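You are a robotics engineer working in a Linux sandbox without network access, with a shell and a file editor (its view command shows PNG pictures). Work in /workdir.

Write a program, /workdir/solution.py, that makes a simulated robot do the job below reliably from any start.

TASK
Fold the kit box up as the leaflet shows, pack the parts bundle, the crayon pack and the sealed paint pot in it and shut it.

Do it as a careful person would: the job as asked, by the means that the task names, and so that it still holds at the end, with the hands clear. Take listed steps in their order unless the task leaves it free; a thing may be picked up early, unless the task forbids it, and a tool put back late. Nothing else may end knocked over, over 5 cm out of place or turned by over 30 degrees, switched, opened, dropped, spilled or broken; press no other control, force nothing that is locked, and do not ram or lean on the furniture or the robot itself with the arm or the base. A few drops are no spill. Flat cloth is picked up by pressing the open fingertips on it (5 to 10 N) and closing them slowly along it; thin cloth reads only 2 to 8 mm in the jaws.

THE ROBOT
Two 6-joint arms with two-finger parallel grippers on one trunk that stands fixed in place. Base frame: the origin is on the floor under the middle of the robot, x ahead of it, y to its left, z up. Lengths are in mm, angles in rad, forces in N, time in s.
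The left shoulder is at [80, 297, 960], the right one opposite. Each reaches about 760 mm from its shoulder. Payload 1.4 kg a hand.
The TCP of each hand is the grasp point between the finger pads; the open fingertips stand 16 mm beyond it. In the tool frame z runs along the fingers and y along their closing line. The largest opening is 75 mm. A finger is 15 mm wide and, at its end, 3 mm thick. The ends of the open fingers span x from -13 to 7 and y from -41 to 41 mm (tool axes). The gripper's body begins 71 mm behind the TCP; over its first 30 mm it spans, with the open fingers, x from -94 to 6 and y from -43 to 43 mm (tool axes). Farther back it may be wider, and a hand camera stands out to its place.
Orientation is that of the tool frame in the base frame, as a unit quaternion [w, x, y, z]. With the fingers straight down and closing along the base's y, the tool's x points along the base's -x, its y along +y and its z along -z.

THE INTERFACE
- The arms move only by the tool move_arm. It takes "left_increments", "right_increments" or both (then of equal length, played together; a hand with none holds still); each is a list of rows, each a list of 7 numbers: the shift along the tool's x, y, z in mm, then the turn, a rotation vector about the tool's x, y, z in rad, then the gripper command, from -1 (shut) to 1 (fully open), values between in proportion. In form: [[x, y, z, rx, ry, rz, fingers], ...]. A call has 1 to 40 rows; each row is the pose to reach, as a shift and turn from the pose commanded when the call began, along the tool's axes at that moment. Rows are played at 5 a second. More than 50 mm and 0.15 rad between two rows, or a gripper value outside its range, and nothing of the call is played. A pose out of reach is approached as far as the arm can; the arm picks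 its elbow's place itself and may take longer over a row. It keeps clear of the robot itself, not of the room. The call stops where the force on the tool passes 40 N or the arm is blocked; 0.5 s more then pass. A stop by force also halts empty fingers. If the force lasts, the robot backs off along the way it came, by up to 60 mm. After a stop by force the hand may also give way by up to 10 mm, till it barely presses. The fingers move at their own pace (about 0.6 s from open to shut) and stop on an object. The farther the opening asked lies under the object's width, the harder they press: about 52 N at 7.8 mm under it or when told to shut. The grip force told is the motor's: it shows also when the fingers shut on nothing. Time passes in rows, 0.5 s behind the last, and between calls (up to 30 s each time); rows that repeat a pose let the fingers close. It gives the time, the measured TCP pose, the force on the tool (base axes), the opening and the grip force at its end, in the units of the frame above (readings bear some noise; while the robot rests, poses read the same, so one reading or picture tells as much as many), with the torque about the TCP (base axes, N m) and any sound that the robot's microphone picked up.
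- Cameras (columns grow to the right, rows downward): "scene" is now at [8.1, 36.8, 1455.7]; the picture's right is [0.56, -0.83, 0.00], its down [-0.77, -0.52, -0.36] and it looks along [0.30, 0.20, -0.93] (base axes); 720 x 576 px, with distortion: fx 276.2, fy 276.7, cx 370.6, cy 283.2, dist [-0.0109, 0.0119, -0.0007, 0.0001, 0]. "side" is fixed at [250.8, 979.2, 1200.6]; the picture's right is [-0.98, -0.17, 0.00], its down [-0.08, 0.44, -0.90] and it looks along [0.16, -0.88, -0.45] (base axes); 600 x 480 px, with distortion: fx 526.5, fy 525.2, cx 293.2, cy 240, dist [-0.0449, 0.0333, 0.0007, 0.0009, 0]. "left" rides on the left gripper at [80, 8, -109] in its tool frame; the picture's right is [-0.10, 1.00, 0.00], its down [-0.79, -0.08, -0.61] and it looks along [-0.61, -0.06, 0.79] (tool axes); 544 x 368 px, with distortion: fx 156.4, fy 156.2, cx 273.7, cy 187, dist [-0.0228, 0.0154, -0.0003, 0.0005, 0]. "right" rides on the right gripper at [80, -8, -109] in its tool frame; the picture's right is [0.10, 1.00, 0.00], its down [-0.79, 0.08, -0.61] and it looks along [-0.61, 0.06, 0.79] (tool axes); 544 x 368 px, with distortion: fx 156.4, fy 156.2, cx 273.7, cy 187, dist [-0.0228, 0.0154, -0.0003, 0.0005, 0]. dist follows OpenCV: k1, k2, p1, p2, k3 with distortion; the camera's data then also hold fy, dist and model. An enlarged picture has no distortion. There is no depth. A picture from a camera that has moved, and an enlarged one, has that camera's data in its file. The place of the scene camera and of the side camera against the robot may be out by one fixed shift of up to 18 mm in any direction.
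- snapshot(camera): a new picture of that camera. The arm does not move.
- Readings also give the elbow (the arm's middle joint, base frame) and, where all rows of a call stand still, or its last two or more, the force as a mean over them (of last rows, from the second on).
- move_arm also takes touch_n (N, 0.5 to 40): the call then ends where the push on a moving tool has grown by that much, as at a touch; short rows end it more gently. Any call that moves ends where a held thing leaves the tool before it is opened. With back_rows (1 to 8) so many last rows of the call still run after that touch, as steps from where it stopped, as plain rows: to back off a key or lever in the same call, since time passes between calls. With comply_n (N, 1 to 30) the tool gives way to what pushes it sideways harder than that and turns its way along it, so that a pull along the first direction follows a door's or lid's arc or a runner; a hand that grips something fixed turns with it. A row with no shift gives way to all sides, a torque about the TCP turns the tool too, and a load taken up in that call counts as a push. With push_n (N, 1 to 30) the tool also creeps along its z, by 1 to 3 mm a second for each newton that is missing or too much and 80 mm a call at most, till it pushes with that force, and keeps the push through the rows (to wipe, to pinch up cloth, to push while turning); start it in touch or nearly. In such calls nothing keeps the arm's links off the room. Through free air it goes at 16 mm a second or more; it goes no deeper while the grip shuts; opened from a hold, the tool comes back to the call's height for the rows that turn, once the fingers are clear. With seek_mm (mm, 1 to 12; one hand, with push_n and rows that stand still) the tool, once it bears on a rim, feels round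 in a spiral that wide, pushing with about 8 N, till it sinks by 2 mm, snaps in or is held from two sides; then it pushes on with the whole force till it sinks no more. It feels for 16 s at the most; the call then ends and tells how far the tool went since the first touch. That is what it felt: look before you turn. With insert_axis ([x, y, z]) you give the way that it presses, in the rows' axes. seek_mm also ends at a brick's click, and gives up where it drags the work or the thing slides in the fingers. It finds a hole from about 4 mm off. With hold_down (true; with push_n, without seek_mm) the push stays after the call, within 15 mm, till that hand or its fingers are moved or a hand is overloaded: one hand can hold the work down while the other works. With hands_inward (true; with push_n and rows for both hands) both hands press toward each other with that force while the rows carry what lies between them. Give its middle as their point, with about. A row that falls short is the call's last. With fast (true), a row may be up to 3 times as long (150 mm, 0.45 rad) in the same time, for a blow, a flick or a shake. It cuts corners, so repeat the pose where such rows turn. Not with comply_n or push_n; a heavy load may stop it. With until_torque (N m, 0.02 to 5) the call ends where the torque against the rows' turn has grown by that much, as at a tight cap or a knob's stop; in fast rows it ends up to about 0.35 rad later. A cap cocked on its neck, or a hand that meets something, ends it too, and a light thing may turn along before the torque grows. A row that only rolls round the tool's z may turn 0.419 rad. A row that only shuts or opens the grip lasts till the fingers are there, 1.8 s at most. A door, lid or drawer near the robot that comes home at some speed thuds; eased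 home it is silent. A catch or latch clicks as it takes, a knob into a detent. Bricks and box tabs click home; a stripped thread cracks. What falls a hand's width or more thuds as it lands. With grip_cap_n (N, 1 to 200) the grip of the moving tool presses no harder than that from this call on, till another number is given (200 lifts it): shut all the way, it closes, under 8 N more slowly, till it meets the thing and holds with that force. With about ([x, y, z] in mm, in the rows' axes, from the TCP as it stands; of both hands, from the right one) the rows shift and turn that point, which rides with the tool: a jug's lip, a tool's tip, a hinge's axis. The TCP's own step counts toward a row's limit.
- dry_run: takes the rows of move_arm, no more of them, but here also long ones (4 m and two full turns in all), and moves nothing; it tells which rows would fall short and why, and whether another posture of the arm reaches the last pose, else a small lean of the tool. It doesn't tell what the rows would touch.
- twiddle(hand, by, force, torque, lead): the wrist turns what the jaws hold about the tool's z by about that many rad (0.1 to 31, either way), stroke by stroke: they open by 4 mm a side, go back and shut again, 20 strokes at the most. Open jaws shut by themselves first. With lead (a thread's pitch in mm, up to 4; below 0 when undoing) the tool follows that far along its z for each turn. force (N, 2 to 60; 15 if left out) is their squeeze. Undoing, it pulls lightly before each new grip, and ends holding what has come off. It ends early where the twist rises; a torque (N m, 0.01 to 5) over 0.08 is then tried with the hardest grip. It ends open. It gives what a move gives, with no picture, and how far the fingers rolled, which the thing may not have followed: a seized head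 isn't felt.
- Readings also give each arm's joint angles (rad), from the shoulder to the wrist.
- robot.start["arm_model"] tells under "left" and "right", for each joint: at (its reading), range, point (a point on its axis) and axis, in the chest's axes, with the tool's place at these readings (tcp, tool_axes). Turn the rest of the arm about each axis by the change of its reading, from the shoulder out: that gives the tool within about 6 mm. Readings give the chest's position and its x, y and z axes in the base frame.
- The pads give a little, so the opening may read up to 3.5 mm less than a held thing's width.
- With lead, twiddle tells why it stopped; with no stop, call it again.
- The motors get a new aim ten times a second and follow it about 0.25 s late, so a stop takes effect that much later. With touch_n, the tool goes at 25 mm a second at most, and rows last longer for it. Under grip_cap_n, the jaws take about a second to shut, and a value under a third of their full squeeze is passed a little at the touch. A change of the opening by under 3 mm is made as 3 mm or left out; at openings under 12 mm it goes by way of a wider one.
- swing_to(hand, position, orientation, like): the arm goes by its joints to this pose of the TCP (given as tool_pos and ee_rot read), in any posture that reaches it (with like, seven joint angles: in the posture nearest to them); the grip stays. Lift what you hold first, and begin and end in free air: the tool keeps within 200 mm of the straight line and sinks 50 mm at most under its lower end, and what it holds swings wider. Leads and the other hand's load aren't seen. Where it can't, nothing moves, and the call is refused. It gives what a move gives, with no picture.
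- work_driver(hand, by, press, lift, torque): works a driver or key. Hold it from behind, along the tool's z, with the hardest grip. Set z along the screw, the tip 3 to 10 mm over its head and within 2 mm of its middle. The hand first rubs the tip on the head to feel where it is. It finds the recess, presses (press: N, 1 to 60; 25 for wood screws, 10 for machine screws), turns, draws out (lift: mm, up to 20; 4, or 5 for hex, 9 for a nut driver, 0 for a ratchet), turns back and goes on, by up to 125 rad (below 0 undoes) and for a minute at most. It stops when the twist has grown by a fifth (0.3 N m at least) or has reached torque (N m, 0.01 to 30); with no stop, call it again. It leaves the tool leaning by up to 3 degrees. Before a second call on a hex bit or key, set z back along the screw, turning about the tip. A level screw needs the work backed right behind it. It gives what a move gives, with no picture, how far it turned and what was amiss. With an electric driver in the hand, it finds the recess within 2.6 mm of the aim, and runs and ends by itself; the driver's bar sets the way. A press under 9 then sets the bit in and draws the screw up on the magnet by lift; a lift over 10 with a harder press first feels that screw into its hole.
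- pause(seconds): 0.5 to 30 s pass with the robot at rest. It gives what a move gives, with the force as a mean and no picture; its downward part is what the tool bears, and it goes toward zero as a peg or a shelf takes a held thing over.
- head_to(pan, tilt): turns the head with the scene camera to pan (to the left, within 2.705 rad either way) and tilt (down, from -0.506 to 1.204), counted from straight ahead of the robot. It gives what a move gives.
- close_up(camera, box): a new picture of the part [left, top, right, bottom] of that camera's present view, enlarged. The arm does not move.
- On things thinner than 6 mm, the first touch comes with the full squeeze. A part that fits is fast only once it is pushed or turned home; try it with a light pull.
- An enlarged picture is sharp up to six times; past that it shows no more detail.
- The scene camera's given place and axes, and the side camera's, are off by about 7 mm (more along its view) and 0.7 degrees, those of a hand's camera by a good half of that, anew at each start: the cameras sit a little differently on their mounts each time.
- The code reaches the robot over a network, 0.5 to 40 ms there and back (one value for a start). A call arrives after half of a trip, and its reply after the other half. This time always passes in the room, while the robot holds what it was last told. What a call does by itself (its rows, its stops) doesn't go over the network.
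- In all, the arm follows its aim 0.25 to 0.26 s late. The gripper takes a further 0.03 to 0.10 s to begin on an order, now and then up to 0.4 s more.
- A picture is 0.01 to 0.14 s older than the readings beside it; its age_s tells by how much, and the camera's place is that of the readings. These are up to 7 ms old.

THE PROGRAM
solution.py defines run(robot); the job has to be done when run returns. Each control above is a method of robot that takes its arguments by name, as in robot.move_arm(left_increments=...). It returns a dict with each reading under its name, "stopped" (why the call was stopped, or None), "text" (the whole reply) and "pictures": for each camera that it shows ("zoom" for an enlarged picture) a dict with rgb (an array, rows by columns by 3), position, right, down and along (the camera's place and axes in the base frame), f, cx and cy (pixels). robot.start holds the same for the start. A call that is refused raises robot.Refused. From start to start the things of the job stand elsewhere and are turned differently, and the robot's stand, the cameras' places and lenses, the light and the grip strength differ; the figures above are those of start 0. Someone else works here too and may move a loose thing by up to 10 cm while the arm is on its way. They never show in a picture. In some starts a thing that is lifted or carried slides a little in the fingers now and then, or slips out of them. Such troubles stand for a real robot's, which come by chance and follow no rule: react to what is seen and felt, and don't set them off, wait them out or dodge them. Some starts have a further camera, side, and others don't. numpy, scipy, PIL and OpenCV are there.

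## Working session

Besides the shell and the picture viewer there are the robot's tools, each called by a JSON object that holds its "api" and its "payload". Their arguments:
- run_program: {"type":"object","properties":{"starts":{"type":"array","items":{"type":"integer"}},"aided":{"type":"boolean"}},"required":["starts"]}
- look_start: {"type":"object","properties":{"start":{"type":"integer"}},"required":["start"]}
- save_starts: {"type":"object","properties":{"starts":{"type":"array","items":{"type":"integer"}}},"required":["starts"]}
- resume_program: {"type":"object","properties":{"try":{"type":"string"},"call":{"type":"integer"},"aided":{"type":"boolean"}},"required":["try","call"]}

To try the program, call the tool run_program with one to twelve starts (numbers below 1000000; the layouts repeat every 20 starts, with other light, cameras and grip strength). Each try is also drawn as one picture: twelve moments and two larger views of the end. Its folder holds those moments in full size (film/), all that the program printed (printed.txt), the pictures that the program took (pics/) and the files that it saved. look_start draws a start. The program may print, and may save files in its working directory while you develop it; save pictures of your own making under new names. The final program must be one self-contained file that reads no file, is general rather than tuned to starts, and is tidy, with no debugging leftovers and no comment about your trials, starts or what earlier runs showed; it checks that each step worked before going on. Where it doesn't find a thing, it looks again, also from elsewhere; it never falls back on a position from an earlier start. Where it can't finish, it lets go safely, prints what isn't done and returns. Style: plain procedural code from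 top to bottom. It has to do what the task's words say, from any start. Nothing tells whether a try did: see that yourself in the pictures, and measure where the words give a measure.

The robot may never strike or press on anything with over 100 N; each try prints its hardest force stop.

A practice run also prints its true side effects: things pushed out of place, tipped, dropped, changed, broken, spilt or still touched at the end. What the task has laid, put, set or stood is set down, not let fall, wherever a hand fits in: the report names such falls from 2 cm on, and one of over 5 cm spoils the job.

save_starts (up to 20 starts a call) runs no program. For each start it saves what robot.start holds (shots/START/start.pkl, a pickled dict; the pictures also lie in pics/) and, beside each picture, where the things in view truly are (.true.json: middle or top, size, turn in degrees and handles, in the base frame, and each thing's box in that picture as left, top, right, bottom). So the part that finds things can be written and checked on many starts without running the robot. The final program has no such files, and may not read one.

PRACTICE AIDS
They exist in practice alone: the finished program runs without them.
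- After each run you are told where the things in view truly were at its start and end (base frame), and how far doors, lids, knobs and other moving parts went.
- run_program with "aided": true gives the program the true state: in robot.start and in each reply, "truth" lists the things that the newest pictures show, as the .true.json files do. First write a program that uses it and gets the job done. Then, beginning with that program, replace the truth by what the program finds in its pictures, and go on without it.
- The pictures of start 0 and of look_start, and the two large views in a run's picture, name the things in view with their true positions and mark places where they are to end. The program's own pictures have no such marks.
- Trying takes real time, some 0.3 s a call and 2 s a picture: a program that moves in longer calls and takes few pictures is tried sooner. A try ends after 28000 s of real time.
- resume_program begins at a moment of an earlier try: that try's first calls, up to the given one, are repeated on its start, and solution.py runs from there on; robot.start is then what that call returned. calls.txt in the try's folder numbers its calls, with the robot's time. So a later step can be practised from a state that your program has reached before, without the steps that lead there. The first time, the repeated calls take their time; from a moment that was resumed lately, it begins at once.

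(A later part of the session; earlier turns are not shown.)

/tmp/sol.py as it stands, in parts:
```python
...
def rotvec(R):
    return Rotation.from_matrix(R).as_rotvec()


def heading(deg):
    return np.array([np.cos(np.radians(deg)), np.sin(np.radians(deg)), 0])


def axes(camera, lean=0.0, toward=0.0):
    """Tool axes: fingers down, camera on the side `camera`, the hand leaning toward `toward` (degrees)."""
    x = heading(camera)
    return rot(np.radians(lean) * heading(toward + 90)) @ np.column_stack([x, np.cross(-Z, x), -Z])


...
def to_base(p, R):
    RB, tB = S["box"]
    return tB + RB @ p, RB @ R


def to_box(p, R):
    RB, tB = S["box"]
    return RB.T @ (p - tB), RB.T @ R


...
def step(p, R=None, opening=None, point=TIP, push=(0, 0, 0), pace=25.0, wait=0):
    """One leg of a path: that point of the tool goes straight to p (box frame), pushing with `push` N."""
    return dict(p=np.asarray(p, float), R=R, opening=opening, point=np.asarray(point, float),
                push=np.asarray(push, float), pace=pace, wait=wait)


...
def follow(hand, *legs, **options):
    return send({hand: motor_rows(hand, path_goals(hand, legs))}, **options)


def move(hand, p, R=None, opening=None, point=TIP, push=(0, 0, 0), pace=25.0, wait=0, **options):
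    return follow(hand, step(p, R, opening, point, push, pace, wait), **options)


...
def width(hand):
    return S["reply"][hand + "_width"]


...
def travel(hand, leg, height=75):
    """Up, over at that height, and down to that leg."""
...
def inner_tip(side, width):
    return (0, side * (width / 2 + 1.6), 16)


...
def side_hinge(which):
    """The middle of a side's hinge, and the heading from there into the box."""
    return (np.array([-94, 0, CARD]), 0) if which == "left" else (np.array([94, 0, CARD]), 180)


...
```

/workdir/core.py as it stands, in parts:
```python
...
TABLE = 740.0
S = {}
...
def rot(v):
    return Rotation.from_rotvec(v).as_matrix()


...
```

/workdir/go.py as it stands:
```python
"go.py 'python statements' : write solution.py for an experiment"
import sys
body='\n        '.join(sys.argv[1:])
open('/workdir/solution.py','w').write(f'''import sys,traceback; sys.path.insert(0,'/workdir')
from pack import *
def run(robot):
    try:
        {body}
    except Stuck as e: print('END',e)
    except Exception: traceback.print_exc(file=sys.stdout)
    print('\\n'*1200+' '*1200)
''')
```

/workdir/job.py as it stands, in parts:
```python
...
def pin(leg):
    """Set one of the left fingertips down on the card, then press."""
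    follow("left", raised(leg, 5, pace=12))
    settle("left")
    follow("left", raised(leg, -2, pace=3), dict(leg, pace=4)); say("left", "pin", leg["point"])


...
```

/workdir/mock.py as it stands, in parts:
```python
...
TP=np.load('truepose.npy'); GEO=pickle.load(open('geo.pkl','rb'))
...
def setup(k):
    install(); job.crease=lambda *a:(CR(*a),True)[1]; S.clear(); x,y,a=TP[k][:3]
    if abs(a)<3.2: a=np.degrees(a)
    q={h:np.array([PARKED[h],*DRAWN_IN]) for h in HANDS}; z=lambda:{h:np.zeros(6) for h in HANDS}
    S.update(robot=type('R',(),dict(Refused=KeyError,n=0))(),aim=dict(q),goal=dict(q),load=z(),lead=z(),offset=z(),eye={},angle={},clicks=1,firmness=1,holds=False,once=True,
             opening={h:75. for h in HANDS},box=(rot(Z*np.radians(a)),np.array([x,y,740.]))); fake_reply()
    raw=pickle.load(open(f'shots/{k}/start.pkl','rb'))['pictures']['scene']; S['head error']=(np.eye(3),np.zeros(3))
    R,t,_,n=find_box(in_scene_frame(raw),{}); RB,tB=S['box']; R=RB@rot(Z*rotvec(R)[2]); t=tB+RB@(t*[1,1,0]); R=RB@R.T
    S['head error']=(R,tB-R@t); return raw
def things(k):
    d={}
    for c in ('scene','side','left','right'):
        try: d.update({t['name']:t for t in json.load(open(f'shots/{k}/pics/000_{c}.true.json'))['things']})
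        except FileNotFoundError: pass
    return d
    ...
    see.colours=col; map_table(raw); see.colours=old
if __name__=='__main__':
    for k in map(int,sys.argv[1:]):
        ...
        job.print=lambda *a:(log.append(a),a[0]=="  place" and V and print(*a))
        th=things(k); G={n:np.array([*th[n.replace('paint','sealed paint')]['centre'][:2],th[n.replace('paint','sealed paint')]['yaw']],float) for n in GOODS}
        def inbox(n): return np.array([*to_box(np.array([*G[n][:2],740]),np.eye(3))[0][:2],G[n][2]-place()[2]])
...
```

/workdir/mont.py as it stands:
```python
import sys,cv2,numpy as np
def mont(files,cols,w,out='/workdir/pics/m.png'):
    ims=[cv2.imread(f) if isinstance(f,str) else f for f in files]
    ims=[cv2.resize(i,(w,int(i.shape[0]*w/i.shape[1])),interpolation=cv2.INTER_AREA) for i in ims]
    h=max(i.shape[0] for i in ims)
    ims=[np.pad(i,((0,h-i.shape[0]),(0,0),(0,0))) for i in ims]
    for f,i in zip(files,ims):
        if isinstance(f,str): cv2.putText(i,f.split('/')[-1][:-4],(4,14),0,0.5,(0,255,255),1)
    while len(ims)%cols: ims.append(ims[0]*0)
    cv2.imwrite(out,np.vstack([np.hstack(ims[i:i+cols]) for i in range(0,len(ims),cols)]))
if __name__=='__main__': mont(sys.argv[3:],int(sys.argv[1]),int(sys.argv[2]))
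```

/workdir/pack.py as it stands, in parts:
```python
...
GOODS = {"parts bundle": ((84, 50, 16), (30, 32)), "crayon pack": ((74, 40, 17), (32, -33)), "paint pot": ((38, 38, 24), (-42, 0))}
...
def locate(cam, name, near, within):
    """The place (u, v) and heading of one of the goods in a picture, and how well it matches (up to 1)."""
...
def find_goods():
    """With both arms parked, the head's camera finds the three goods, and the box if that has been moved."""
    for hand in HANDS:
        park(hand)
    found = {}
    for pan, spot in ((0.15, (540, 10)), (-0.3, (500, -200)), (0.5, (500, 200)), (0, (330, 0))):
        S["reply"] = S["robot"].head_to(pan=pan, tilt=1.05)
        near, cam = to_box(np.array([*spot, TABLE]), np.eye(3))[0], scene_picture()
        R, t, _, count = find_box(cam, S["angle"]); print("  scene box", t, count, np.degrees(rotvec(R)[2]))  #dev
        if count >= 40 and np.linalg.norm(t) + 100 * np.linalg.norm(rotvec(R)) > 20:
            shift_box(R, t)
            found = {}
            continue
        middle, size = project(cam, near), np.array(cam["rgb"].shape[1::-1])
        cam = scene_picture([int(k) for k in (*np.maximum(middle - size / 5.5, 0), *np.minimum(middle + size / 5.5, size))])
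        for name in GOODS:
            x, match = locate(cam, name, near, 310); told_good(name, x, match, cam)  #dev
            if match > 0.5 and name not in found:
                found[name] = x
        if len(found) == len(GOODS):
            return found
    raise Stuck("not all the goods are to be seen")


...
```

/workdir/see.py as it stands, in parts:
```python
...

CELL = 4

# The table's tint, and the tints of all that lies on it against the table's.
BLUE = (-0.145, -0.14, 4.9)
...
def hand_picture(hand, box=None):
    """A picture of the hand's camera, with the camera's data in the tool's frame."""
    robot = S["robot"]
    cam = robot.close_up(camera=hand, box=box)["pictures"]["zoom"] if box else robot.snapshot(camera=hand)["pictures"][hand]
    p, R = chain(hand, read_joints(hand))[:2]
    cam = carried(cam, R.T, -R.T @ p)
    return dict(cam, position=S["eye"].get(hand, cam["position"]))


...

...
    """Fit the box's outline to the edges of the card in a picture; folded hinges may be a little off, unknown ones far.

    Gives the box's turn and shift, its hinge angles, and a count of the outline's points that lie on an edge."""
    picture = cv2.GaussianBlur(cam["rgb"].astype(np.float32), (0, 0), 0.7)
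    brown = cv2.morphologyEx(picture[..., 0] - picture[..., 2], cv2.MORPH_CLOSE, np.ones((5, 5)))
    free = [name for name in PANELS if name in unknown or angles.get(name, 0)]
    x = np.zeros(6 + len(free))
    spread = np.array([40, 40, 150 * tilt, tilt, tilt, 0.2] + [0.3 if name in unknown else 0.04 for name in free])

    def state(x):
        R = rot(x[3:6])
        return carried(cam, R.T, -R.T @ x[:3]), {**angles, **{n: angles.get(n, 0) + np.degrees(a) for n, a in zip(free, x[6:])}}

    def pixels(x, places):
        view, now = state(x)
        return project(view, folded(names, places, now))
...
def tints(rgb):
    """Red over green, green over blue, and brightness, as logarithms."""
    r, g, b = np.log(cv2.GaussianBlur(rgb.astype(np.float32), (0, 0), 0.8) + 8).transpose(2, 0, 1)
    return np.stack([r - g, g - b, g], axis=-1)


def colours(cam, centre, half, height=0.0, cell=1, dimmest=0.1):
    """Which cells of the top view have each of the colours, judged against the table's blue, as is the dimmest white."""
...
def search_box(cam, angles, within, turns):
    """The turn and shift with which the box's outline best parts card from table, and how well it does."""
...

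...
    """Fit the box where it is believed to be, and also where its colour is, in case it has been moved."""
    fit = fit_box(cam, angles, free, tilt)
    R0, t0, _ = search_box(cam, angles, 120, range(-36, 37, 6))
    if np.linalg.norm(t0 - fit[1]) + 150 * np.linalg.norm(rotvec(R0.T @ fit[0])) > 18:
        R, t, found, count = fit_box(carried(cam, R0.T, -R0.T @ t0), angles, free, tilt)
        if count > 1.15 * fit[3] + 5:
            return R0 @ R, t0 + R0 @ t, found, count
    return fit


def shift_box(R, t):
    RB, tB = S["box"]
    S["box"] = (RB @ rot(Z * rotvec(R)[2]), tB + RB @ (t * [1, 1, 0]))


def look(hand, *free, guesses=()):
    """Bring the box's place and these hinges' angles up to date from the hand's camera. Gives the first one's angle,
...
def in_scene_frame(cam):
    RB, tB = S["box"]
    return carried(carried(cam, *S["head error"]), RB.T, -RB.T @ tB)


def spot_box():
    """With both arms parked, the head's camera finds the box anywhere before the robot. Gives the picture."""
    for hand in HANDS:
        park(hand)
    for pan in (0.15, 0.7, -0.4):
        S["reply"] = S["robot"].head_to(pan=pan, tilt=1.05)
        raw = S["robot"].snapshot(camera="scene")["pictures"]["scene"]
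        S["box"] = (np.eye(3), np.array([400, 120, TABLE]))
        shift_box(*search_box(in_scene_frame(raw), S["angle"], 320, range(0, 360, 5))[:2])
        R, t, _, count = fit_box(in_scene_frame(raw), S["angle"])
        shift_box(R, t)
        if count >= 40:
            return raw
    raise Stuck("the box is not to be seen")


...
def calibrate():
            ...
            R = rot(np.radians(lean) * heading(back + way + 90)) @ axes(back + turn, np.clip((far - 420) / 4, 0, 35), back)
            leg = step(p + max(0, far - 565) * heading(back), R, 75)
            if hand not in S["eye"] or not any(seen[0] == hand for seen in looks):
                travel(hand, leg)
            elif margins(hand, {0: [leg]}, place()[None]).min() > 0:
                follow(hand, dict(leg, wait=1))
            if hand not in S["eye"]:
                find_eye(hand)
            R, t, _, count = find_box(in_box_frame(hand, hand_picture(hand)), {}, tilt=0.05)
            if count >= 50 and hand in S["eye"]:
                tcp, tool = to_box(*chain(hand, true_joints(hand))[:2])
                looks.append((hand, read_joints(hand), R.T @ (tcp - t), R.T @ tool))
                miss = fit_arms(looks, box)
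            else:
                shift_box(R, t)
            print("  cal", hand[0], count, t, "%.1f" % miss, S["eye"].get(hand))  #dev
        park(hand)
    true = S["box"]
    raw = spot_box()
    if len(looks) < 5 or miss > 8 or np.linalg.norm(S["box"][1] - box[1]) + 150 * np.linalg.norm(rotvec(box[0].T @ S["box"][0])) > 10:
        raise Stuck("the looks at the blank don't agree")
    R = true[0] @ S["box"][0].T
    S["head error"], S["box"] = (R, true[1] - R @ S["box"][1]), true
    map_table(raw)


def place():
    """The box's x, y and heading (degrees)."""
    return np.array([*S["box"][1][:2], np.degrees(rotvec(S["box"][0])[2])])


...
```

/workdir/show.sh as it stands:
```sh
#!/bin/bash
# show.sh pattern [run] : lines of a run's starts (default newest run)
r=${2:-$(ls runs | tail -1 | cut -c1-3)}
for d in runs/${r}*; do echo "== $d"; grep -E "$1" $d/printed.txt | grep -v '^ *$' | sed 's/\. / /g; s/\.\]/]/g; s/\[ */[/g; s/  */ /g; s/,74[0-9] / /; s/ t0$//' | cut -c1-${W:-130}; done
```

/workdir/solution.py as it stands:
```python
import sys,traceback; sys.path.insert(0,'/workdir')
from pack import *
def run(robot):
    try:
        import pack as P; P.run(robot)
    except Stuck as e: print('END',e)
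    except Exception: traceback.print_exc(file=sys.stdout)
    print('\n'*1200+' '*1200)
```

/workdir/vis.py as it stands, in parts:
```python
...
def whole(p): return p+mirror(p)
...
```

```bash
cd /workdir; W=140 ./show.sh . 102_start32 | head -64; ls runs/102_start20/pics | head
```

```text
== runs/102_start32
 cal r 114 [-8.8 4.3 8.2] 0.2 [76.6 -6.9 -109.4]
 cal r 139 [0.6 1 2 ] 1.1 [76.6 -6.9 -109.4]
 cal r 101 [-0.1 -1.2 0.8] 1.2 [76.6 -6.9 -109.4]
 cal l 91 [1.8 -4.2 -2.3] 1.2 [76.4 8.6 -104.3]
 cal l 130 [-2.1 1.8 1.9] 1.3 [76.4 8.6 -104.3]
 cal l 77 [-0.1 -0.6 0.6] 1.3 [76.4 8.6 -104.3]
 cal l 102 [2.5 -1.4 0.1] 1.4 [76.4 8.6 -104.3]
KEEP cal call 36 t 67.1 box 363,231 13
 look40 l [97] [1 0] 0.1 err [3 -1] 
pin l [88.8 2.7 1.2] lean [3 -1] F [-3 -1 22] w46.1 box 363,231 13
squeezed l [89.7 0.9 1.9] lean [3 -1] F [2 0 23] w38.9 box 364,231 13
crease 24 l [84.6 2.5 0 ] lean [-23 -0] F [3 -0 20] w31.0 
crease 36 l [84.5 3 -0.3] lean [-35 -0] F [0 1 20] w31.0 
up l [90.3 1 20 ] lean [-36 -0] F [1 -1 -2] w28.8 box 365,231 13
FAIL fold_side right the right side did not come up
KEEP fail49 call 49 t 94.9 box 365,231 13
 look57 l [97] [1 0] 0.5 err [2 0] 
pin l [90.9 2.1 1.8] lean [3 -0] F [1 -1 22] w46.1 
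squeezed l [90.8 -0.1 1.6] lean [3 -0] F [-0 0 22] w36.7 
crease 24 l [85.8 1.8 0.1] lean [-23 -1] F [4 0 17] w28.8 
crease 36 l [85 1.8 -0.5] lean [-35 -0] F [-2 1 22] w28.8 
up l [87.7 0.7 18.3] lean [-36 0] F [-0 1 -4] w29.5 box 366,231 13
FAIL fold_side right the right side did not come up
KEEP fail66 call 66 t 120.9 box 366,231 13
 look75 l [96] [1 -0] 0.2 err [2 0] 
pin l [88.2 1.2 1.3] lean [3 -1] F [0 0 23] w45.7 
squeezed l [89.1 0.4 2.1] lean [3 -0] F [2 -0 21] w38.5 
crease 24 l [84.3 2.9 0.3] lean [-22 -1] F [5 1 16] w31.0 
crease 36 l [83.1 3.3 -0.6] lean [-35 -0] F [-1 1 21] w31.0 
up l [88.3 0.2 19.3] lean [-36 -0] F [-1 2 -6] w28.8 box 367,230 13
FAIL fold_side right the right side did not come up
KEEP fail84 call 84 t 147.7 box 367,230 13
 look92 l [94] [1 -1] 0.2 err [2 1] 
pin l [90.2 1.7 1.5] lean [3 -1] F [-1 0 22] w46.1 
squeezed l [89.8 0.7 1.2] lean [3 -1] F [3 0 22] w37.4 
crease 24 l [85.9 2.9 0.2] lean [-23 -1] F [5 1 16] w29.5 box 368,230 14
crease 36 l [85.4 2.8 -0.3] lean [-35 -0] F [-1 2 19] w29.5 
up l [86.1 0.7 16.7] lean [-36 -0] F [-1 0 -3] w30.6 
FAIL fold_side right the right side did not come up
KEEP fail101 call 101 t 173.5 box 368,230 14
 look110 l [94] [1 -0] 0.3 err [2 1] 
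pin l [89.1 1.6 1.9] lean [3 -0] F [-3 0 22] w46.1 
squeezed l [89.8 -0 1.7] lean [2 -0] F [3 -1 21] w38.9 box 369,230 14
crease 24 l [84.9 1.6 -0.2] lean [-22 -0] F [3 -1 18] w29.5 
crease 36 l [85.1 2 0.1] lean [-35 -0] F [1 1 18] w29.5 
up l [88.5 0.1 18.2] lean [-36 0] F [-1 1 -3] w30.2 
FAIL fold_side right the right side did not come up
KEEP fail117 call 117 t 198.0 box 369,230 14
Not done: folding the box, packing the goods, shutting the box (the right side did not come up).
000_left.json
000_left.png
000_right.json
000_right.png
000_scene.json
000_scene.png
000_side.json
000_side.png
009_scene.json
009_scene.png
```

```bash
cd /workdir; python3 mont.py 3 450 $(ls runs/102_start20/pics/*scene.png | head -3)
```

```text
(no output)
```

View /workdir/pics/m.png

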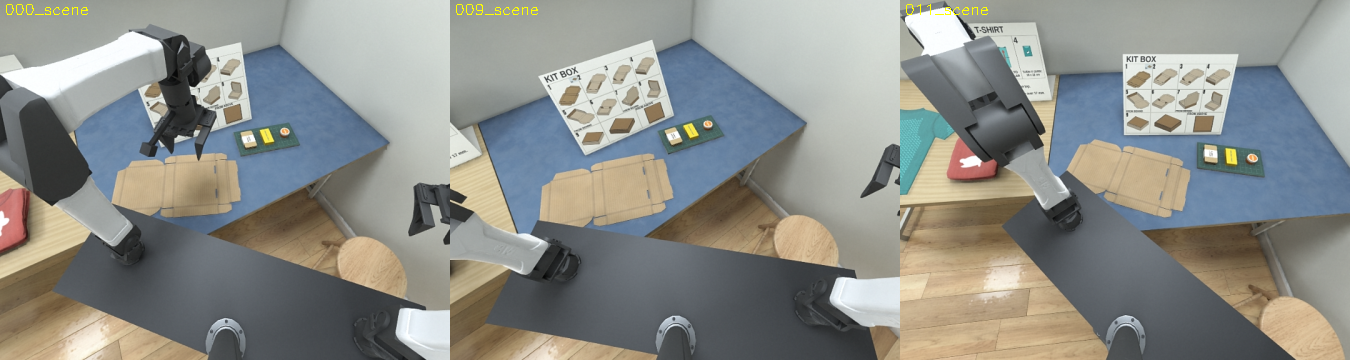

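```bash
cd /workdir; cat > t18.py <<'E'
from pack import *
import json
from PIL import Image
def load(f):
    c=json.load(open(f.replace('.png','.json'))); c={k:np.array(v) if isinstance(v,list) else v for k,v in c.items()}; c['rgb']=np.array(Image.open(f).convert('RGB')); return c
if __name__=='__main__':
    c=load('runs/102_start20/pics/009_scene.png'); print({k:v for k,v in c.items() if k!='rgb'})
    T=tints(c['rgb']); whole=T.reshape(-1,3); blue=whole[(whole[:,0]+whole[:,1]<-0.2)&(whole[:,1]<-0.02)]; np.set_printoptions(precision=2); print(len(blue),np.median(blue,0))
    for n,(x,y) in dict(table=(400,170),table2=(130,215),card=(250,300),shelf=(330,440),floor=(430,350),white=(215,195),wall=(300,20),board=(350,237)).items(): print(n,T[y-2:y+3,x-2:x+3].mean((0,1)))
E
python3 t18.py
```

```text
{'position': array([  32.5,   12. , 1466.7]), 'right': array([ 0.2, -1. ,  0. ]), 'down': array([-0.9, -0.1, -0.5]), 'along': array([ 0.5,  0.1, -0.9]), 'f': 338.2, 'cx': 370.6, 'cy': 283.2, 'fy': 338.9, 'dist': array([-0.,  0., -0.,  0.,  0.]), 'model': 'radial', 'age_s': 0.049}
57877 [-0.21 -0.2   4.91]
table [-0.22 -0.21  4.89]
table2 [-0.22 -0.2   4.94]
card [0.11 0.21 5.23]
shelf [-0.05 -0.05  4.8 ]
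floor [0.2  0.25 4.38]
white [0.04 0.12 5.21]
wall [-0.03  0.03  5.14]
board [-0.3   0.04  4.7 ]
```

{"api": "save_starts", "payload": {"starts": [40,41,42,43,44,45,46,47,48,49,50,51,52,53,54,55,56,57,58,59]}}

```text
shots/40: start.pkl, pics/000_scene.true.json, pics/000_right.true.json, pics/000_left.true.json, pics/000_side.true.json
shots/41: start.pkl, pics/000_scene.true.json, pics/000_right.true.json, pics/000_left.true.json, pics/000_side.true.json
shots/42: start.pkl, pics/000_scene.true.json, pics/000_right.true.json, pics/000_left.true.json, pics/000_side.true.json
shots/43: start.pkl, pics/000_scene.true.json, pics/000_right.true.json, pics/000_left.true.json, pics/000_side.true.json
shots/44: start.pkl, pics/000_scene.true.json, pics/000_right.true.json, pics/000_left.true.json, pics/000_side.true.json
shots/45: start.pkl, pics/000_scene.true.json, pics/000_right.true.json, pics/000_left.true.json, pics/000_side.true.json
shots/46: start.pkl, pics/000_scene.true.json, pics/000_right.true.json, pics/000_left.true.json, pics/000_side.true.json
shots/47: start.pkl, pics/000_scene.true.json, pics/000_right.true.json, pics/000_left.true.json, pics/000_side.true.json
shots/48: start.pkl, pics/000_scene.true.json, pics/000_right.true.json, pics/000_left.true.json, pics/000_side.true.json
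shots/49: start.pkl, pics/000_scene.true.json, pics/000_right.true.json, pics/000_left.true.json, pics/000_side.true.json
shots/50: start.pkl, pics/000_scene.true.json, pics/000_right.true.json, pics/000_left.true.json, pics/000_side.true.json
shots/51: start.pkl, pics/000_scene.true.json, pics/000_right.true.json, pics/000_left.true.json, pics/000_side.true.json
shots/52: start.pkl, pics/000_scene.true.json, pics/000_right.true.json, pics/000_left.true.json, pics/000_side.true.json
shots/53: start.pkl, pics/000_scene.true.json, pics/000_right.true.json, pics/000_left.true.json, pics/000_side.true.json
shots/54: start.pkl, pics/000_scene.true.json, pics/000_right.true.json, pics/000_left.true.json, pics/000_side.true.json
shots/55: start.pkl, pics/000_scene.true.json, pics/000_right.true.json, pics/000_left.true.json, pics/000_side.true.json
shots/56: start.pkl, pics/000_scene.true.json, pics/000_right.true.json, pics/000_left.true.json, pics/000_side.true.json
shots/57: start.pkl, pics/000_scene.true.json, pics/000_right.true.json, pics/000_left.true.json, pics/000_side.true.json
shots/58: start.pkl, pics/000_scene.true.json, pics/000_right.true.json, pics/000_left.true.json, pics/000_side.true.json
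shots/59: start.pkl, pics/000_scene.true.json, pics/000_right.true.json, pics/000_left.true.json, pics/000_side.true.json
```

```bash
cd /workdir; cat > t19.py <<'E'
from t18 import *
PAL={'table':(60,90,160),'board':(0,90,0),'white':(255,255,255),'card':(160,120,70),'yellow':(255,255,0),'orange':(255,80,0)}
S['head error']=(np.eye(3),np.zeros(3)); T=[]
for f in sorted(glob.glob('runs/102_start20/pics/*scene.png'))[1:4]:
    raw=load(f); S['box']=(np.eye(3),np.array([400,120,TABLE]))
    c=colours(in_scene_frame(raw),np.zeros(3),680,cell=4); m=np.zeros((340,340,3),np.uint8)
    for k in c: m[c[k]]=PAL[k]
    T.append(m)
    R,t,s=search_box(in_scene_frame(raw),{},320,range(0,360,5)); shift_box(R,t); print(place(),s,fit_box(in_scene_frame(raw),{})[1::2])
cv2.imwrite('pics/m.png',np.hstack(T)[...,::-1])
E
python3 t19.py
```

```text
[372. 280.  20.] 1553.0 (array([-3.6, -4.3,  0. ]), 19)
[360. 280.  20.] 1614.0 (array([-0.9, -9.8,  0.1]), 26)
[380. 284.  20.] 1460.0 (array([-3.9, -8.7,  0. ]), 2)
```

View /workdir/pics/m.png

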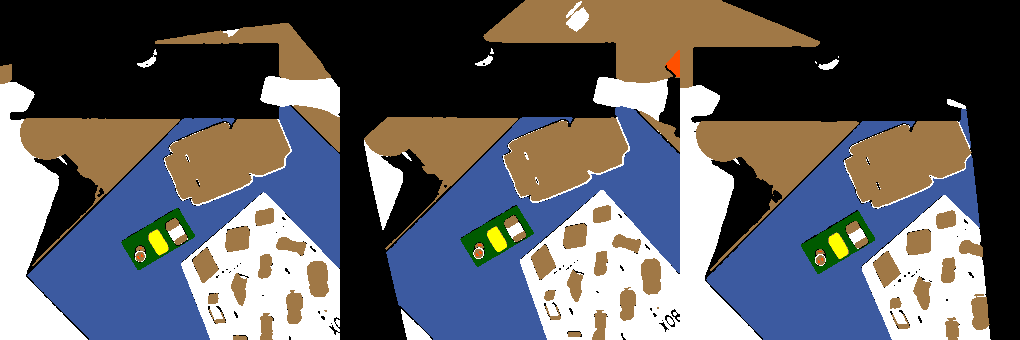

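```bash
cd /workdir; python3 - <<'E'
s=open('see.py').read()
s=s.replace('''def fit_box(cam, angles, unknown=(), tilt=0.008):
    """Fit the box's outline to the edges of the card in a picture; folded hinges may be a little off, unknown ones far.

    Gives''','''def fit_box(cam, angles, unknown=(), doubt=(1.2, 0.008)):
    """Fit the box's outline to the edges of the card in a picture; folded hinges may be a little off, unknown ones far,
    and the camera's height and tilt by `doubt`.

    Gives''')
s=s.replace("[40, 40, 150 * tilt, tilt, tilt, 0.2]","[40, 40, *doubt, doubt[1], 0.2]")
s=s.replace('''def find_box(cam, angles, free=(), tilt=0.008):''','''def find_box(cam, angles, free=(), **more):''')
s=s.replace("fit = fit_box(cam, angles, free, tilt)","fit = fit_box(cam, angles, free, **more)").replace("angles, free, tilt)","angles, free, **more)")
s=s.replace("{}, tilt=0.05)","{}, doubt=(7.5, 0.05))")
s=s.replace('''    """With both arms parked, the head's camera finds the box anywhere before the robot. Gives the picture."""''','''    """With both arms parked, the head's camera finds the box anywhere before the robot. Gives the picture, and the
    box's pose as seen in it."""''')
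s=s.replace('''        R, t, _, count = fit_box(in_scene_frame(raw), S["angle"])
        shift_box(R, t)
        if count >= 40:
            return raw
''','''        R, t, _, count = fit_box(in_scene_frame(raw), S["angle"], doubt=HEAD_DOUBT)
        pose = to_base(t, R)
        shift_box(R, t)
        if count >= 40:
            return raw, pose
''')
s=s.replace("    raw = spot_box()\n","    raw, (t, R) = spot_box()\n")
s=s.replace('''    R = true[0] @ S["box"][0].T
    S["head error"], S["box"] = (R, true[1] - R @ S["box"][1]), true''','''    S["head error"], S["box"] = (true[0] @ R.T, true[1] - true[0] @ R.T @ t), true''')
s=s.replace("CELL = 4\n","CELL = 4\nHEAD_DOUBT = (18, 0.012)\n",1)
open('see.py','w').write(s)
s=open('pack.py').read()
s=s.replace('find_box(cam, S["angle"]); print','find_box(cam, S["angle"], doubt=(4, 0.008)); print')
open('pack.py','w').write(s)
E
cat > t19.py <<'E'
from t18 import *
from mock import things,TP
S['head error']=(np.eye(3),np.zeros(3))
pics=[(20,load(f)) for f in sorted(glob.glob('runs/102_start20/pics/*scene.png'))[1:4]]+[(k,pickle.load(open(f'shots/{k}/start.pkl','rb'))['pictures']['scene']) for k in range(40,60)]
for k,raw in pics:
    S['head error']=(np.eye(3),np.zeros(3)); S['box']=(np.eye(3),np.array([400,120,TABLE]))
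    R,t,s=search_box(in_scene_frame(raw),{},320,range(0,360,5)); shift_box(R,t); n0=fit_box(in_scene_frame(raw),{})[3]
    R,t,_,n=fit_box(in_scene_frame(raw),{},doubt=HEAD_DOUBT); t,R=to_base(t,R); x,y,a=TP[k%20][:3]; a=a if abs(a)<3.2 else np.radians(a)
    true=(rot(a*Z),np.array([x,y,740])); S['head error']=(true[0]@R.T,true[1]-true[0]@R.T@t); S['box']=true; s=''
    for nme in GOODS:
        th=things(k%20)[nme.replace('paint','sealed paint')]; p=to_box(np.array(th['centre']),np.eye(3))[0]
        xx,m=locate(in_scene_frame(raw),nme,p,40); s+=' | %3.0f %3.0f %.2f'%(*(xx[:2]-p[:2]),m)
    print(k,n0,n,(t-true[1]).round(),np.degrees(rotvec(R@true[0].T)),s)
E
python3 t19.py
```

```text
20 19 176 [-1. 16. 27.] [0.5 0.2 0. ]  |   4  -1 0.73 |   4   0 0.89 |   3  -1 0.63
20 26 175 [-9. 13. 24.] [ 0.3  0.6 -0. ]  |   3   0 0.72 |   3  -1 0.94 |   2   0 0.65
20 2 169 [ 7. 14. 29.] [ 0.5 -0.1  0.1]  |   4  -1 0.75 |   4  -1 0.91 |   3  -1 0.61
40 154 155 [ 1. -3.  4.] [-0.1  0.1 -0.4]  |   4  -2 0.74 |   4  -2 0.84 |   3  -3 0.67
41 128 126 [8. 4. 3.] [-0.1 -0.1  0.8]  |   3  -3 0.76 |   2  -2 0.86 |   1  -1 0.69
42 55 95 [ 5. -0. 10.] [-0.3 -0.1 -0.1]  |   1  -4 0.74 |   1  -4 0.90 |  -1  -3 0.73
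43 97 97 [ 5.  3. -1.] [-0.1 -0.   0.1]  |   1  -4 0.74 |   1  -3 0.71 | -12 -39 -0.24
44 41 152 [ 5. 17. 18.] [ 0.5 -0.1  0.5]  |   5  -4 0.61 |   4  -5 0.89 |   3  -2 0.75
45 58 115 [ 1.  4. 25.] [ 0.1 -0.  -0.4]  |   3  -1 0.76 |   3  -1 0.87 |   3   0 0.86
46 151 154 [-2. -2.  0.] [-0.1  0.1 -0.1]  |   3  -4 0.74 |   2  -3 0.87 |   2  -3 0.71
47 78 135 [1. 0. 9.] [-0.2  0.1  0.3]  |   4  -2 0.79 |   4  -2 0.93 |   2  -1 0.61
48 158 158 [10.  7.  2.] [ 0.3 -0.3 -0.2]  |  33  38 0.09 |   4   0 0.41 |   1  -1 0.74
49 56 127 [ 3.  4. 26.] [ 0.1 -0.1 -0.1]  |   3  -1 0.81 |   2  -1 0.76 |   1  -2 0.70
50 90 205 [ 4. -4. 16.] [0.1 0.1 0.1]  |   5   1 0.74 |   5   0 0.91 |   3  -1 0.72
51 56 108 [-2.  2. 14.] [0.  0.2 0.2]  |   4  -2 0.73 |  10   9 0.59 |   1  -1 0.60
52 140 188 [4. 3. 7.] [ 0.   0.5 -0.3]  |   4  -2 0.77 |   5  -1 0.94 |   3  -0 0.83
53 34 105 [ 8.  6. 25.] [ 0.1 -0.3  0.9]  |   3  -7 0.11 |   3  -4 0.73 |   1  -2 0.69
54 126 126 [-7. -6.  1.] [-0.4  0.1 -0.9]  |   1  -4 0.77 |   0  -4 0.92 |   2  -2 0.69
55 76 170 [ 1. -2. 14.] [-0.2  0.1  0.6]  |   5  -2 0.72 |   7  -1 0.81 |   4   1 0.49
56 54 114 [-1.  8. 25.] [ 0.2  0.3 -0.8]  |  -2   9 0.70 |   4   0 0.90 |   2   0 0.75
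57 43 152 [ 0.  7. 16.] [-0.1  0.2 -0.6]  |   3  -3 0.27 |   4  -1 0.89 |   1  -1 0.80
58 116 168 [ 3. -6. 10.] [-0.2  0.2 -0.1]  |   3  -1 0.76 |   3  -2 0.91 |   1   0 0.81
59 118 172 [2. 4. 9.] [-0.1  0.4  0.1]  |   4  -2 0.73 |   5  -1 0.90 |   3  -1 0.59
```

```bash
cd /workdir; cat > t20.py <<'E'
import glob,re,sys
for d in sorted(glob.glob('runs/*')):
    if d[5:8]<sys.argv[1]: continue
    try: L=open(d+'/printed.txt').read().split('\n')
    except: continue
    for i,l in enumerate(L):
        if l.startswith('squeezed l'):
            def f(l):
                l=re.sub(r'box.*','',l); n=re.findall(r'-?\d+\.?\d*',re.sub(r'crease \d+','',l)); a=re.search(r'[LR]S=(-?\d+)',l)
                return [float(x) for x in n[:9]],int(a.group(1)) if a else None
            r=[f(L[i+k]) for k in (-1,0,1,2,3) if L[i+k].startswith(('pin','squeezed','crease','up'))]
            print(d[5:].replace('_start',' ').ljust(7),' | '.join('%5.1f %4.1f L%3d w%.1f %s'%(abs(n[0]),n[2],-n[3]*(1 if n[0]>0 else -1),n[8],'' if a is None else '<%d>'%a) for n,a in r[:4]),'Fz',r[1][0][7],'R' if r[0][0][0]>0 else 'L',r[-1][1])
E
python3 t20.py 090; python3 mont.py 1 900 runs/102_start32/film.png >/dev/null
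```

```text
094 0    88.1  3.0 L -4 w45.6  |  91.0  2.6 L -3 w39.0  |  89.2  1.4 L 24 w33.8 <28> |  89.7  1.7 L 35 w32.4 <40> Fz 22.0 R 16
094 0    90.1  4.3 L -3 w46.2  |  89.7  4.2 L -3 w42.6  |  89.7  3.5 L 24 w36.8 <30> |  92.0  2.7 L 36 w33.2 <40> Fz 23.0 L 40
094 2    90.1  1.1 L -2 w45.8  |  90.1  1.6 L -3 w40.2  |  92.7  1.7 L 24 w34.2 <28> |  92.5  1.8 L 36 w32.5 <40> Fz 22.0 R 15
094 2    90.9  2.8 L -3 w46.1  |  91.0  2.5 L -3 w39.8  |  92.0  1.9 L 24 w31.8 <6> |  91.9  1.2 L 36 w29.1  Fz 22.0 L None
094 2    90.0  2.8 L -3 w45.4  |  89.7  2.9 L -3 w39.7  |  92.2  1.9 L 24 w34.1 <28> |  92.5  2.0 L 36 w32.6 <40> Fz 22.0 L 15
102 24   89.7  1.7 L -3 w46.2  |  88.6  2.4 L -3 w39.5  |  94.1  2.2 L 23 w29.0 <4> |  93.2 -0.4 L 36 w28.3  Fz 21.0 R 6
102 24   89.3  1.6 L -3 w46.2  |  88.9  2.1 L -3 w38.8  |  91.1  1.6 L 23 w33.6 <30> |  91.2  0.5 L 36 w32.9 <43> Fz 21.0 R 43
102 24   90.7  2.9 L -2 w45.8  |  90.5  2.7 L -2 w38.8  |  95.3  3.7 L 24 w32.5 <29> |  94.3  3.9 L 37 w32.5 <41> Fz 21.0 L 16
102 27   88.3 -0.9 L -3 w46.1  |  88.8 -0.6 L -3 w39.6  |  88.2  0.1 L 23 w31.0 <4> |  86.5 -1.3 L 34 w30.6  Fz 20.0 R None
102 27   89.3 -0.8 L -3 w46.1  |  89.6  0.0 L -3 w37.8 <6> |  89.0 -1.0 L 23 w33.8 <29> |  88.2 -0.5 L 34 w33.5 <41> Fz 20.0 R 17
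102 27   89.4  1.7 L -3 w46.1  |  90.4  1.3 L -3 w40.0  |  91.7  0.1 L 23 w30.2 <6> |  90.6 -0.6 L 36 w29.9  Fz 22.0 L None
102 27   91.9  1.2 L -3 w46.1  |  90.7  1.2 L -3 w38.2  |  92.4  0.4 L 24 w33.8 <28> |  91.5 -0.9 L 36 w33.5 <40> Fz 20.0 L 15
102 32   88.8  1.2 L -3 w46.1  |  89.7  1.9 L -3 w38.9  |  84.6  0.0 L 23 w31.0  |  84.5 -0.3 L 35 w31.0  Fz 23.0 R None
102 32   90.9  1.8 L -3 w46.1  |  90.8  1.6 L -3 w36.7  |  85.8  0.1 L 23 w28.8  |  85.0 -0.5 L 35 w28.8  Fz 22.0 R None
102 32   88.2  1.3 L -3 w45.7  |  89.1  2.1 L -3 w38.5  |  84.3  0.3 L 22 w31.0  |  83.1 -0.6 L 35 w31.0  Fz 21.0 R None
102 32   90.2  1.5 L -3 w46.1  |  89.8  1.2 L -3 w37.4  |  85.9  0.2 L 23 w29.5  |  85.4 -0.3 L 35 w29.5  Fz 22.0 R None
102 32   89.1  1.9 L -3 w46.1  |  89.8  1.7 L -2 w38.9  |  84.9 -0.2 L 22 w29.5  |  85.1  0.1 L 35 w29.5  Fz 21.0 R None
```

```bash
cd /workdir; cat > x1.py <<'E'
from pack import *
def trial(which,lean0,side,leans=(4,11),cap=19,push=25,v=0):
    hinge,inward=side_hinge(which); hinge=hinge+v*Y
    R = lambda lean: axes(inward + 90 * side, lean, inward)
    tip = lambda w=None: inner_tip(side, width("left") if w is None else w)
    spot, span, down = hinge + 5 * heading(inward), SIDE + 1.8, (0,0,-push)
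    travel("left", step(hinge + 30 * Z, axes(inward + 90 * side), 46, inner_tip(side, 46)),30)
    print('--',lean0,side,cap,push)
    pin(step(spot, R(lean0), span + 7, tip(span + 7), down))
    follow("left", *[step(spot, None, span + k, tip(span + max(k, 0)), down, wait=2 * (k == -9)) for k in (3.7, 0.4, -3, -9)], grip_cap_n=cap); say("left", "squeezed g%.0f"%S['reply']['left_grip_force'], tip())
    pic(hinge-20*heading(inward),30)
    for lean in leans:
        move("left", spot, R(lean), span - 9, tip(), down, pace=12); say("left", f"crease {lean} g%.0f"%S['reply']['left_grip_force'], tip())
    move("left", spot, R(0), 46, tip(), pace=12); move("left", spot+30*Z); look("left")
E
python3 go.py "import x1; restore(robot,'102_start32/cal'); S['pics']=True; side=best(*side_stage('right')); print(list(S['cams']))" "[x1.trial('right',l,side) for l in (-3.3,-4.3,-5.3,-6.3,-2.3)]; x1.trial('right',-3.3,-side)"
```

```text
(no output)
```

{"api": "resume_program", "payload": {"try": "102_start32", "call": 36, "aided": true}}

```text
start 32: the program ran to its end; ended at 194 s after 84 calls; force stops 0; side effects: none; picture: runs/104_start32/film.png
truly, at the start (base frame, mm): kit box middle [363.0, 231.0, 741.0], turned 13.0 degrees; parts bundle middle [544.0, -62.0, 755.0], turned 130.0 degrees; kit box inside top [363.0, 233.0, 743.0], turned 13.0 degrees; crayon pack middle [605.0, -11.0, 755.0], turned 130.0 degrees; sealed paint pot middle [666.0, 41.0, 759.0], turned 130.0 degrees; kit box left side middle [253.0, 207.0, 741.0], turned to 0.0 degrees (shut 90.0, open 0.0); kit box back wall middle [342.0, 329.0, 741.0], turned to -0.0 degrees (shut 90.0, open 0.0); kit box left back ear middle [232.0, 304.0, 741.0], turned to 0.0 degrees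 (shut 90.0, open 0.0); kit box front wall middle [385.0, 133.0, 741.0], turned to -0.0 degrees (shut 90.0, open 0.0); kit box inner wall middle [394.0, 91.0, 741.0], turned to 0.0 degrees (shut 90.0, open 0.0); kit box left front ear middle [276.0, 108.0, 741.0], turned to 0.0 degrees (shut 90.0, open 0.0); kit box wall top middle [390.0, 112.0, 741.0], turned to 0.0 degrees (shut 90.0, open 0.0); kit box right side middle [473.0, 255.0, 741.0], turned to 0.0 degrees (shut 90.0, open 0.0); kit box lid middle [321.0, 422.0, 741.0], turned to 0.0 degrees (shut 90.0, open 0.0); kit box left lid wing middle [219.0, 402.0, 741.0], turned to 0.0 degrees (shut 90.0, open 0.0); kit box right back ear middle [451.0, 352.0, 741.0], turned to 0.0 degrees (shut 90.0, open 0.0)
truly, at the end (base frame, mm): kit box middle [360.0, 230.0, 741.0], turned 12.0 degrees; parts bundle middle [544.0, -62.0, 755.0], turned 130.0 degrees; kit box inside top [360.0, 232.0, 743.0], turned 12.0 degrees; crayon pack middle [605.0, -11.0, 755.0], turned 130.0 degrees; sealed paint pot middle [666.0, 41.0, 759.0], turned 130.0 degrees; kit box right side middle [470.0, 254.0, 742.0], turned to 1.9 degrees (shut 90.0, open 0.0); kit box right back ear middle [449.0, 351.0, 742.0], turned to 0.3 degrees (shut 90.0, open 0.0); kit box right front ear middle [491.0, 155.0, 742.0], turned to 0.2 degrees (shut 90.0, open 0.0); kit box back wall middle [339.0, 328.0, 742.0], turned to 0.1 degrees (shut 90.0, open 0.0); kit box front wall middle [381.0, 132.0, 742.0], turned to 0.1 degrees (shut 90.0, open 0.0); kit box wall top middle [385.0, 111.0, 742.0], turned to -0.0 degrees (shut 90.0, open 0.0); kit box inner wall middle [390.0, 90.0, 742.0], turned to -0.0 degrees (shut 90.0, open 0.0); kit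 box right lid wing middle [420.0, 445.0, 742.0], turned to 0.0 degrees (shut 90.0, open 0.0); kit box left side middle [250.0, 207.0, 741.0], turned to -0.0 degrees (shut 90.0, open 0.0); kit box lid middle [320.0, 421.0, 742.0], turned to -0.1 degrees (shut 90.0, open 0.0); kit box left back ear middle [230.0, 304.0, 742.0], turned to 0.0 degrees (shut 90.0, open 0.0)
truly, parts that move: kit box left side turns from 90 (shut) to 0 (open) degrees: 0 at the start, 0 to 0 on the way, -0 at the end; kit box back wall turns from 90 (shut) to 0 (open) degrees: -0 at the start, -0 to 0.2 on the way, 0.1 at the end; kit box left back ear turns from 90 (shut) to 0 (open) degrees: 0 at the start, 0 to 0 on the way, 0 at the end; kit box front wall turns from 90 (shut) to 0 (open) degrees: -0 at the start, -0 to 0.2 on the way, 0.1 at the end; kit box inner wall turns from 90 (shut) to 0 (open) degrees: 0 at the start, 0 to 0 on the way, -0 at the end; kit box left front ear turns from 90 (shut) to 0 (open) degrees: 0 at the start, 0 to 0 on the way, -0 at the end; kit box wall top turns from 90 (shut) to 0 (open) degrees: 0 at the start, 0 to 0 on the way, -0 at the end; kit box right side turns from 90 (shut) to 0 (open) degrees: 0 at the start, 0 to 17.4 on the way, 1.9 at the end
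2  0.9] lean [-10.   1.] F [ 4. -0. 20.] w39.2 RS=17
  look120 l [60] [ 1. -1.] 0.0 err [ 1. -2.]
```

```bash
cd /workdir; W=130 ./show.sh . | grep -v look | head -50
```

```text
== runs/104_start32
['scene', 'right', 'left', 'side']
-- -3.3 1 19 25
pin l [90.7 1.9 2 ] lean [3 -0] F [-3 -0 22] w46.1 box 363,231 13
squeezed g18 l [90.2 -0.1 1.9] lean [3 -0] F [3 0 21] w38.9 box 364,231 13
crease 4 g16 l [86.8 0.6 0.8] lean [-4 -0] F [4 1 21] w38.5 RS=8
crease 11 g12 l [86.4 1.8 0.5] lean [-11 -0] F [2 -1 18] w36.4 RS=15
-- -4.3 1 19 25
pin l [91.3 2.5 1.6] lean [4 -1] F [-3 -0 23] w46.1 RS=0 box 362,231 12
squeezed g16 l [93.4 -0.6 1.8] lean [3 -0] F [3 0 20] w37.1 box 364,231 13
crease 4 g16 l [90.4 1.4 0.3] lean [-5 -0] F [3 0 20] w36.7 RS=9
crease 11 g16 l [89.3 1.2 -0.1] lean [-12 -0] F [3 -1 20] w35.3 RS=15
-- -5.3 1 19 25
pin l [92.4 2.4 2.5] lean [4 -0] F [-2 1 22] w45.7 RS=0 box 360,231 12
squeezed g12 l [98.7 0.5 2.1] lean [3 -0] F [1 2 21] w32.0 box 362,231 12
crease 4 g12 l [93.5 1.6 0.5] lean [-5 -0] F [6 1 20] w32.0 RS=8 box 362,231 12
crease 11 g0 l [92.8 2.2 0.3] lean [-12 -0] F [6 -1 19] w29.5 RS=0 box 362,231 12
-- -6.3 1 19 25
pin l [88.5 3.2 4.1] lean [6 -1] F [0 1 22] w45.0 box 359,230 12
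squeezed g13 l [97.7 1.1 1.6] lean [4 -1] F [-2 2 22] w32.8 box 361,231 12
crease 4 g14 l [93.7 2.4 0.9] lean [-5 -1] F [5 -0 21] w32.4 RS=10 box 361,231 12
crease 11 g0 l [92 3 0.1] lean [-12 -1] F [4 -1 21] w29.5 RS=0 box 361,231 12
-- -2.3 1 19 25
pin l [88.7 2.2 2.2] lean [2 -1] F [1 -0 21] w45.7 box 360,230 12
squeezed g16 l [88.8 0.7 1.7] lean [2 -0] F [2 1 20] w40.0 
crease 4 g16 l [85.4 1.1 0.6] lean [-4 -0] F [3 0 21] w40.0 RS=8
crease 11 g14 l [84.4 2.3 0.2] lean [-10 -0] F [2 0 20] w38.9 RS=16
-- -3.3 -1 19 25
pin l [88.7 -1.9 1.7] lean [3 0] F [-2 1 22] w45.7 RS=1 box 359,230 12
squeezed g15 l [89.8 -2.8 1.7] lean [3 1] F [1 0 20] w40.0 box 360,230 12
crease 4 g15 l [89.5 -2.3 2 ] lean [-4 1] F [4 -1 23] w39.6 RS=10
crease 11 g16 l [86.5 -0.2 0.9] lean [-10 1] F [4 -0 20] w39.2 RS=17
```

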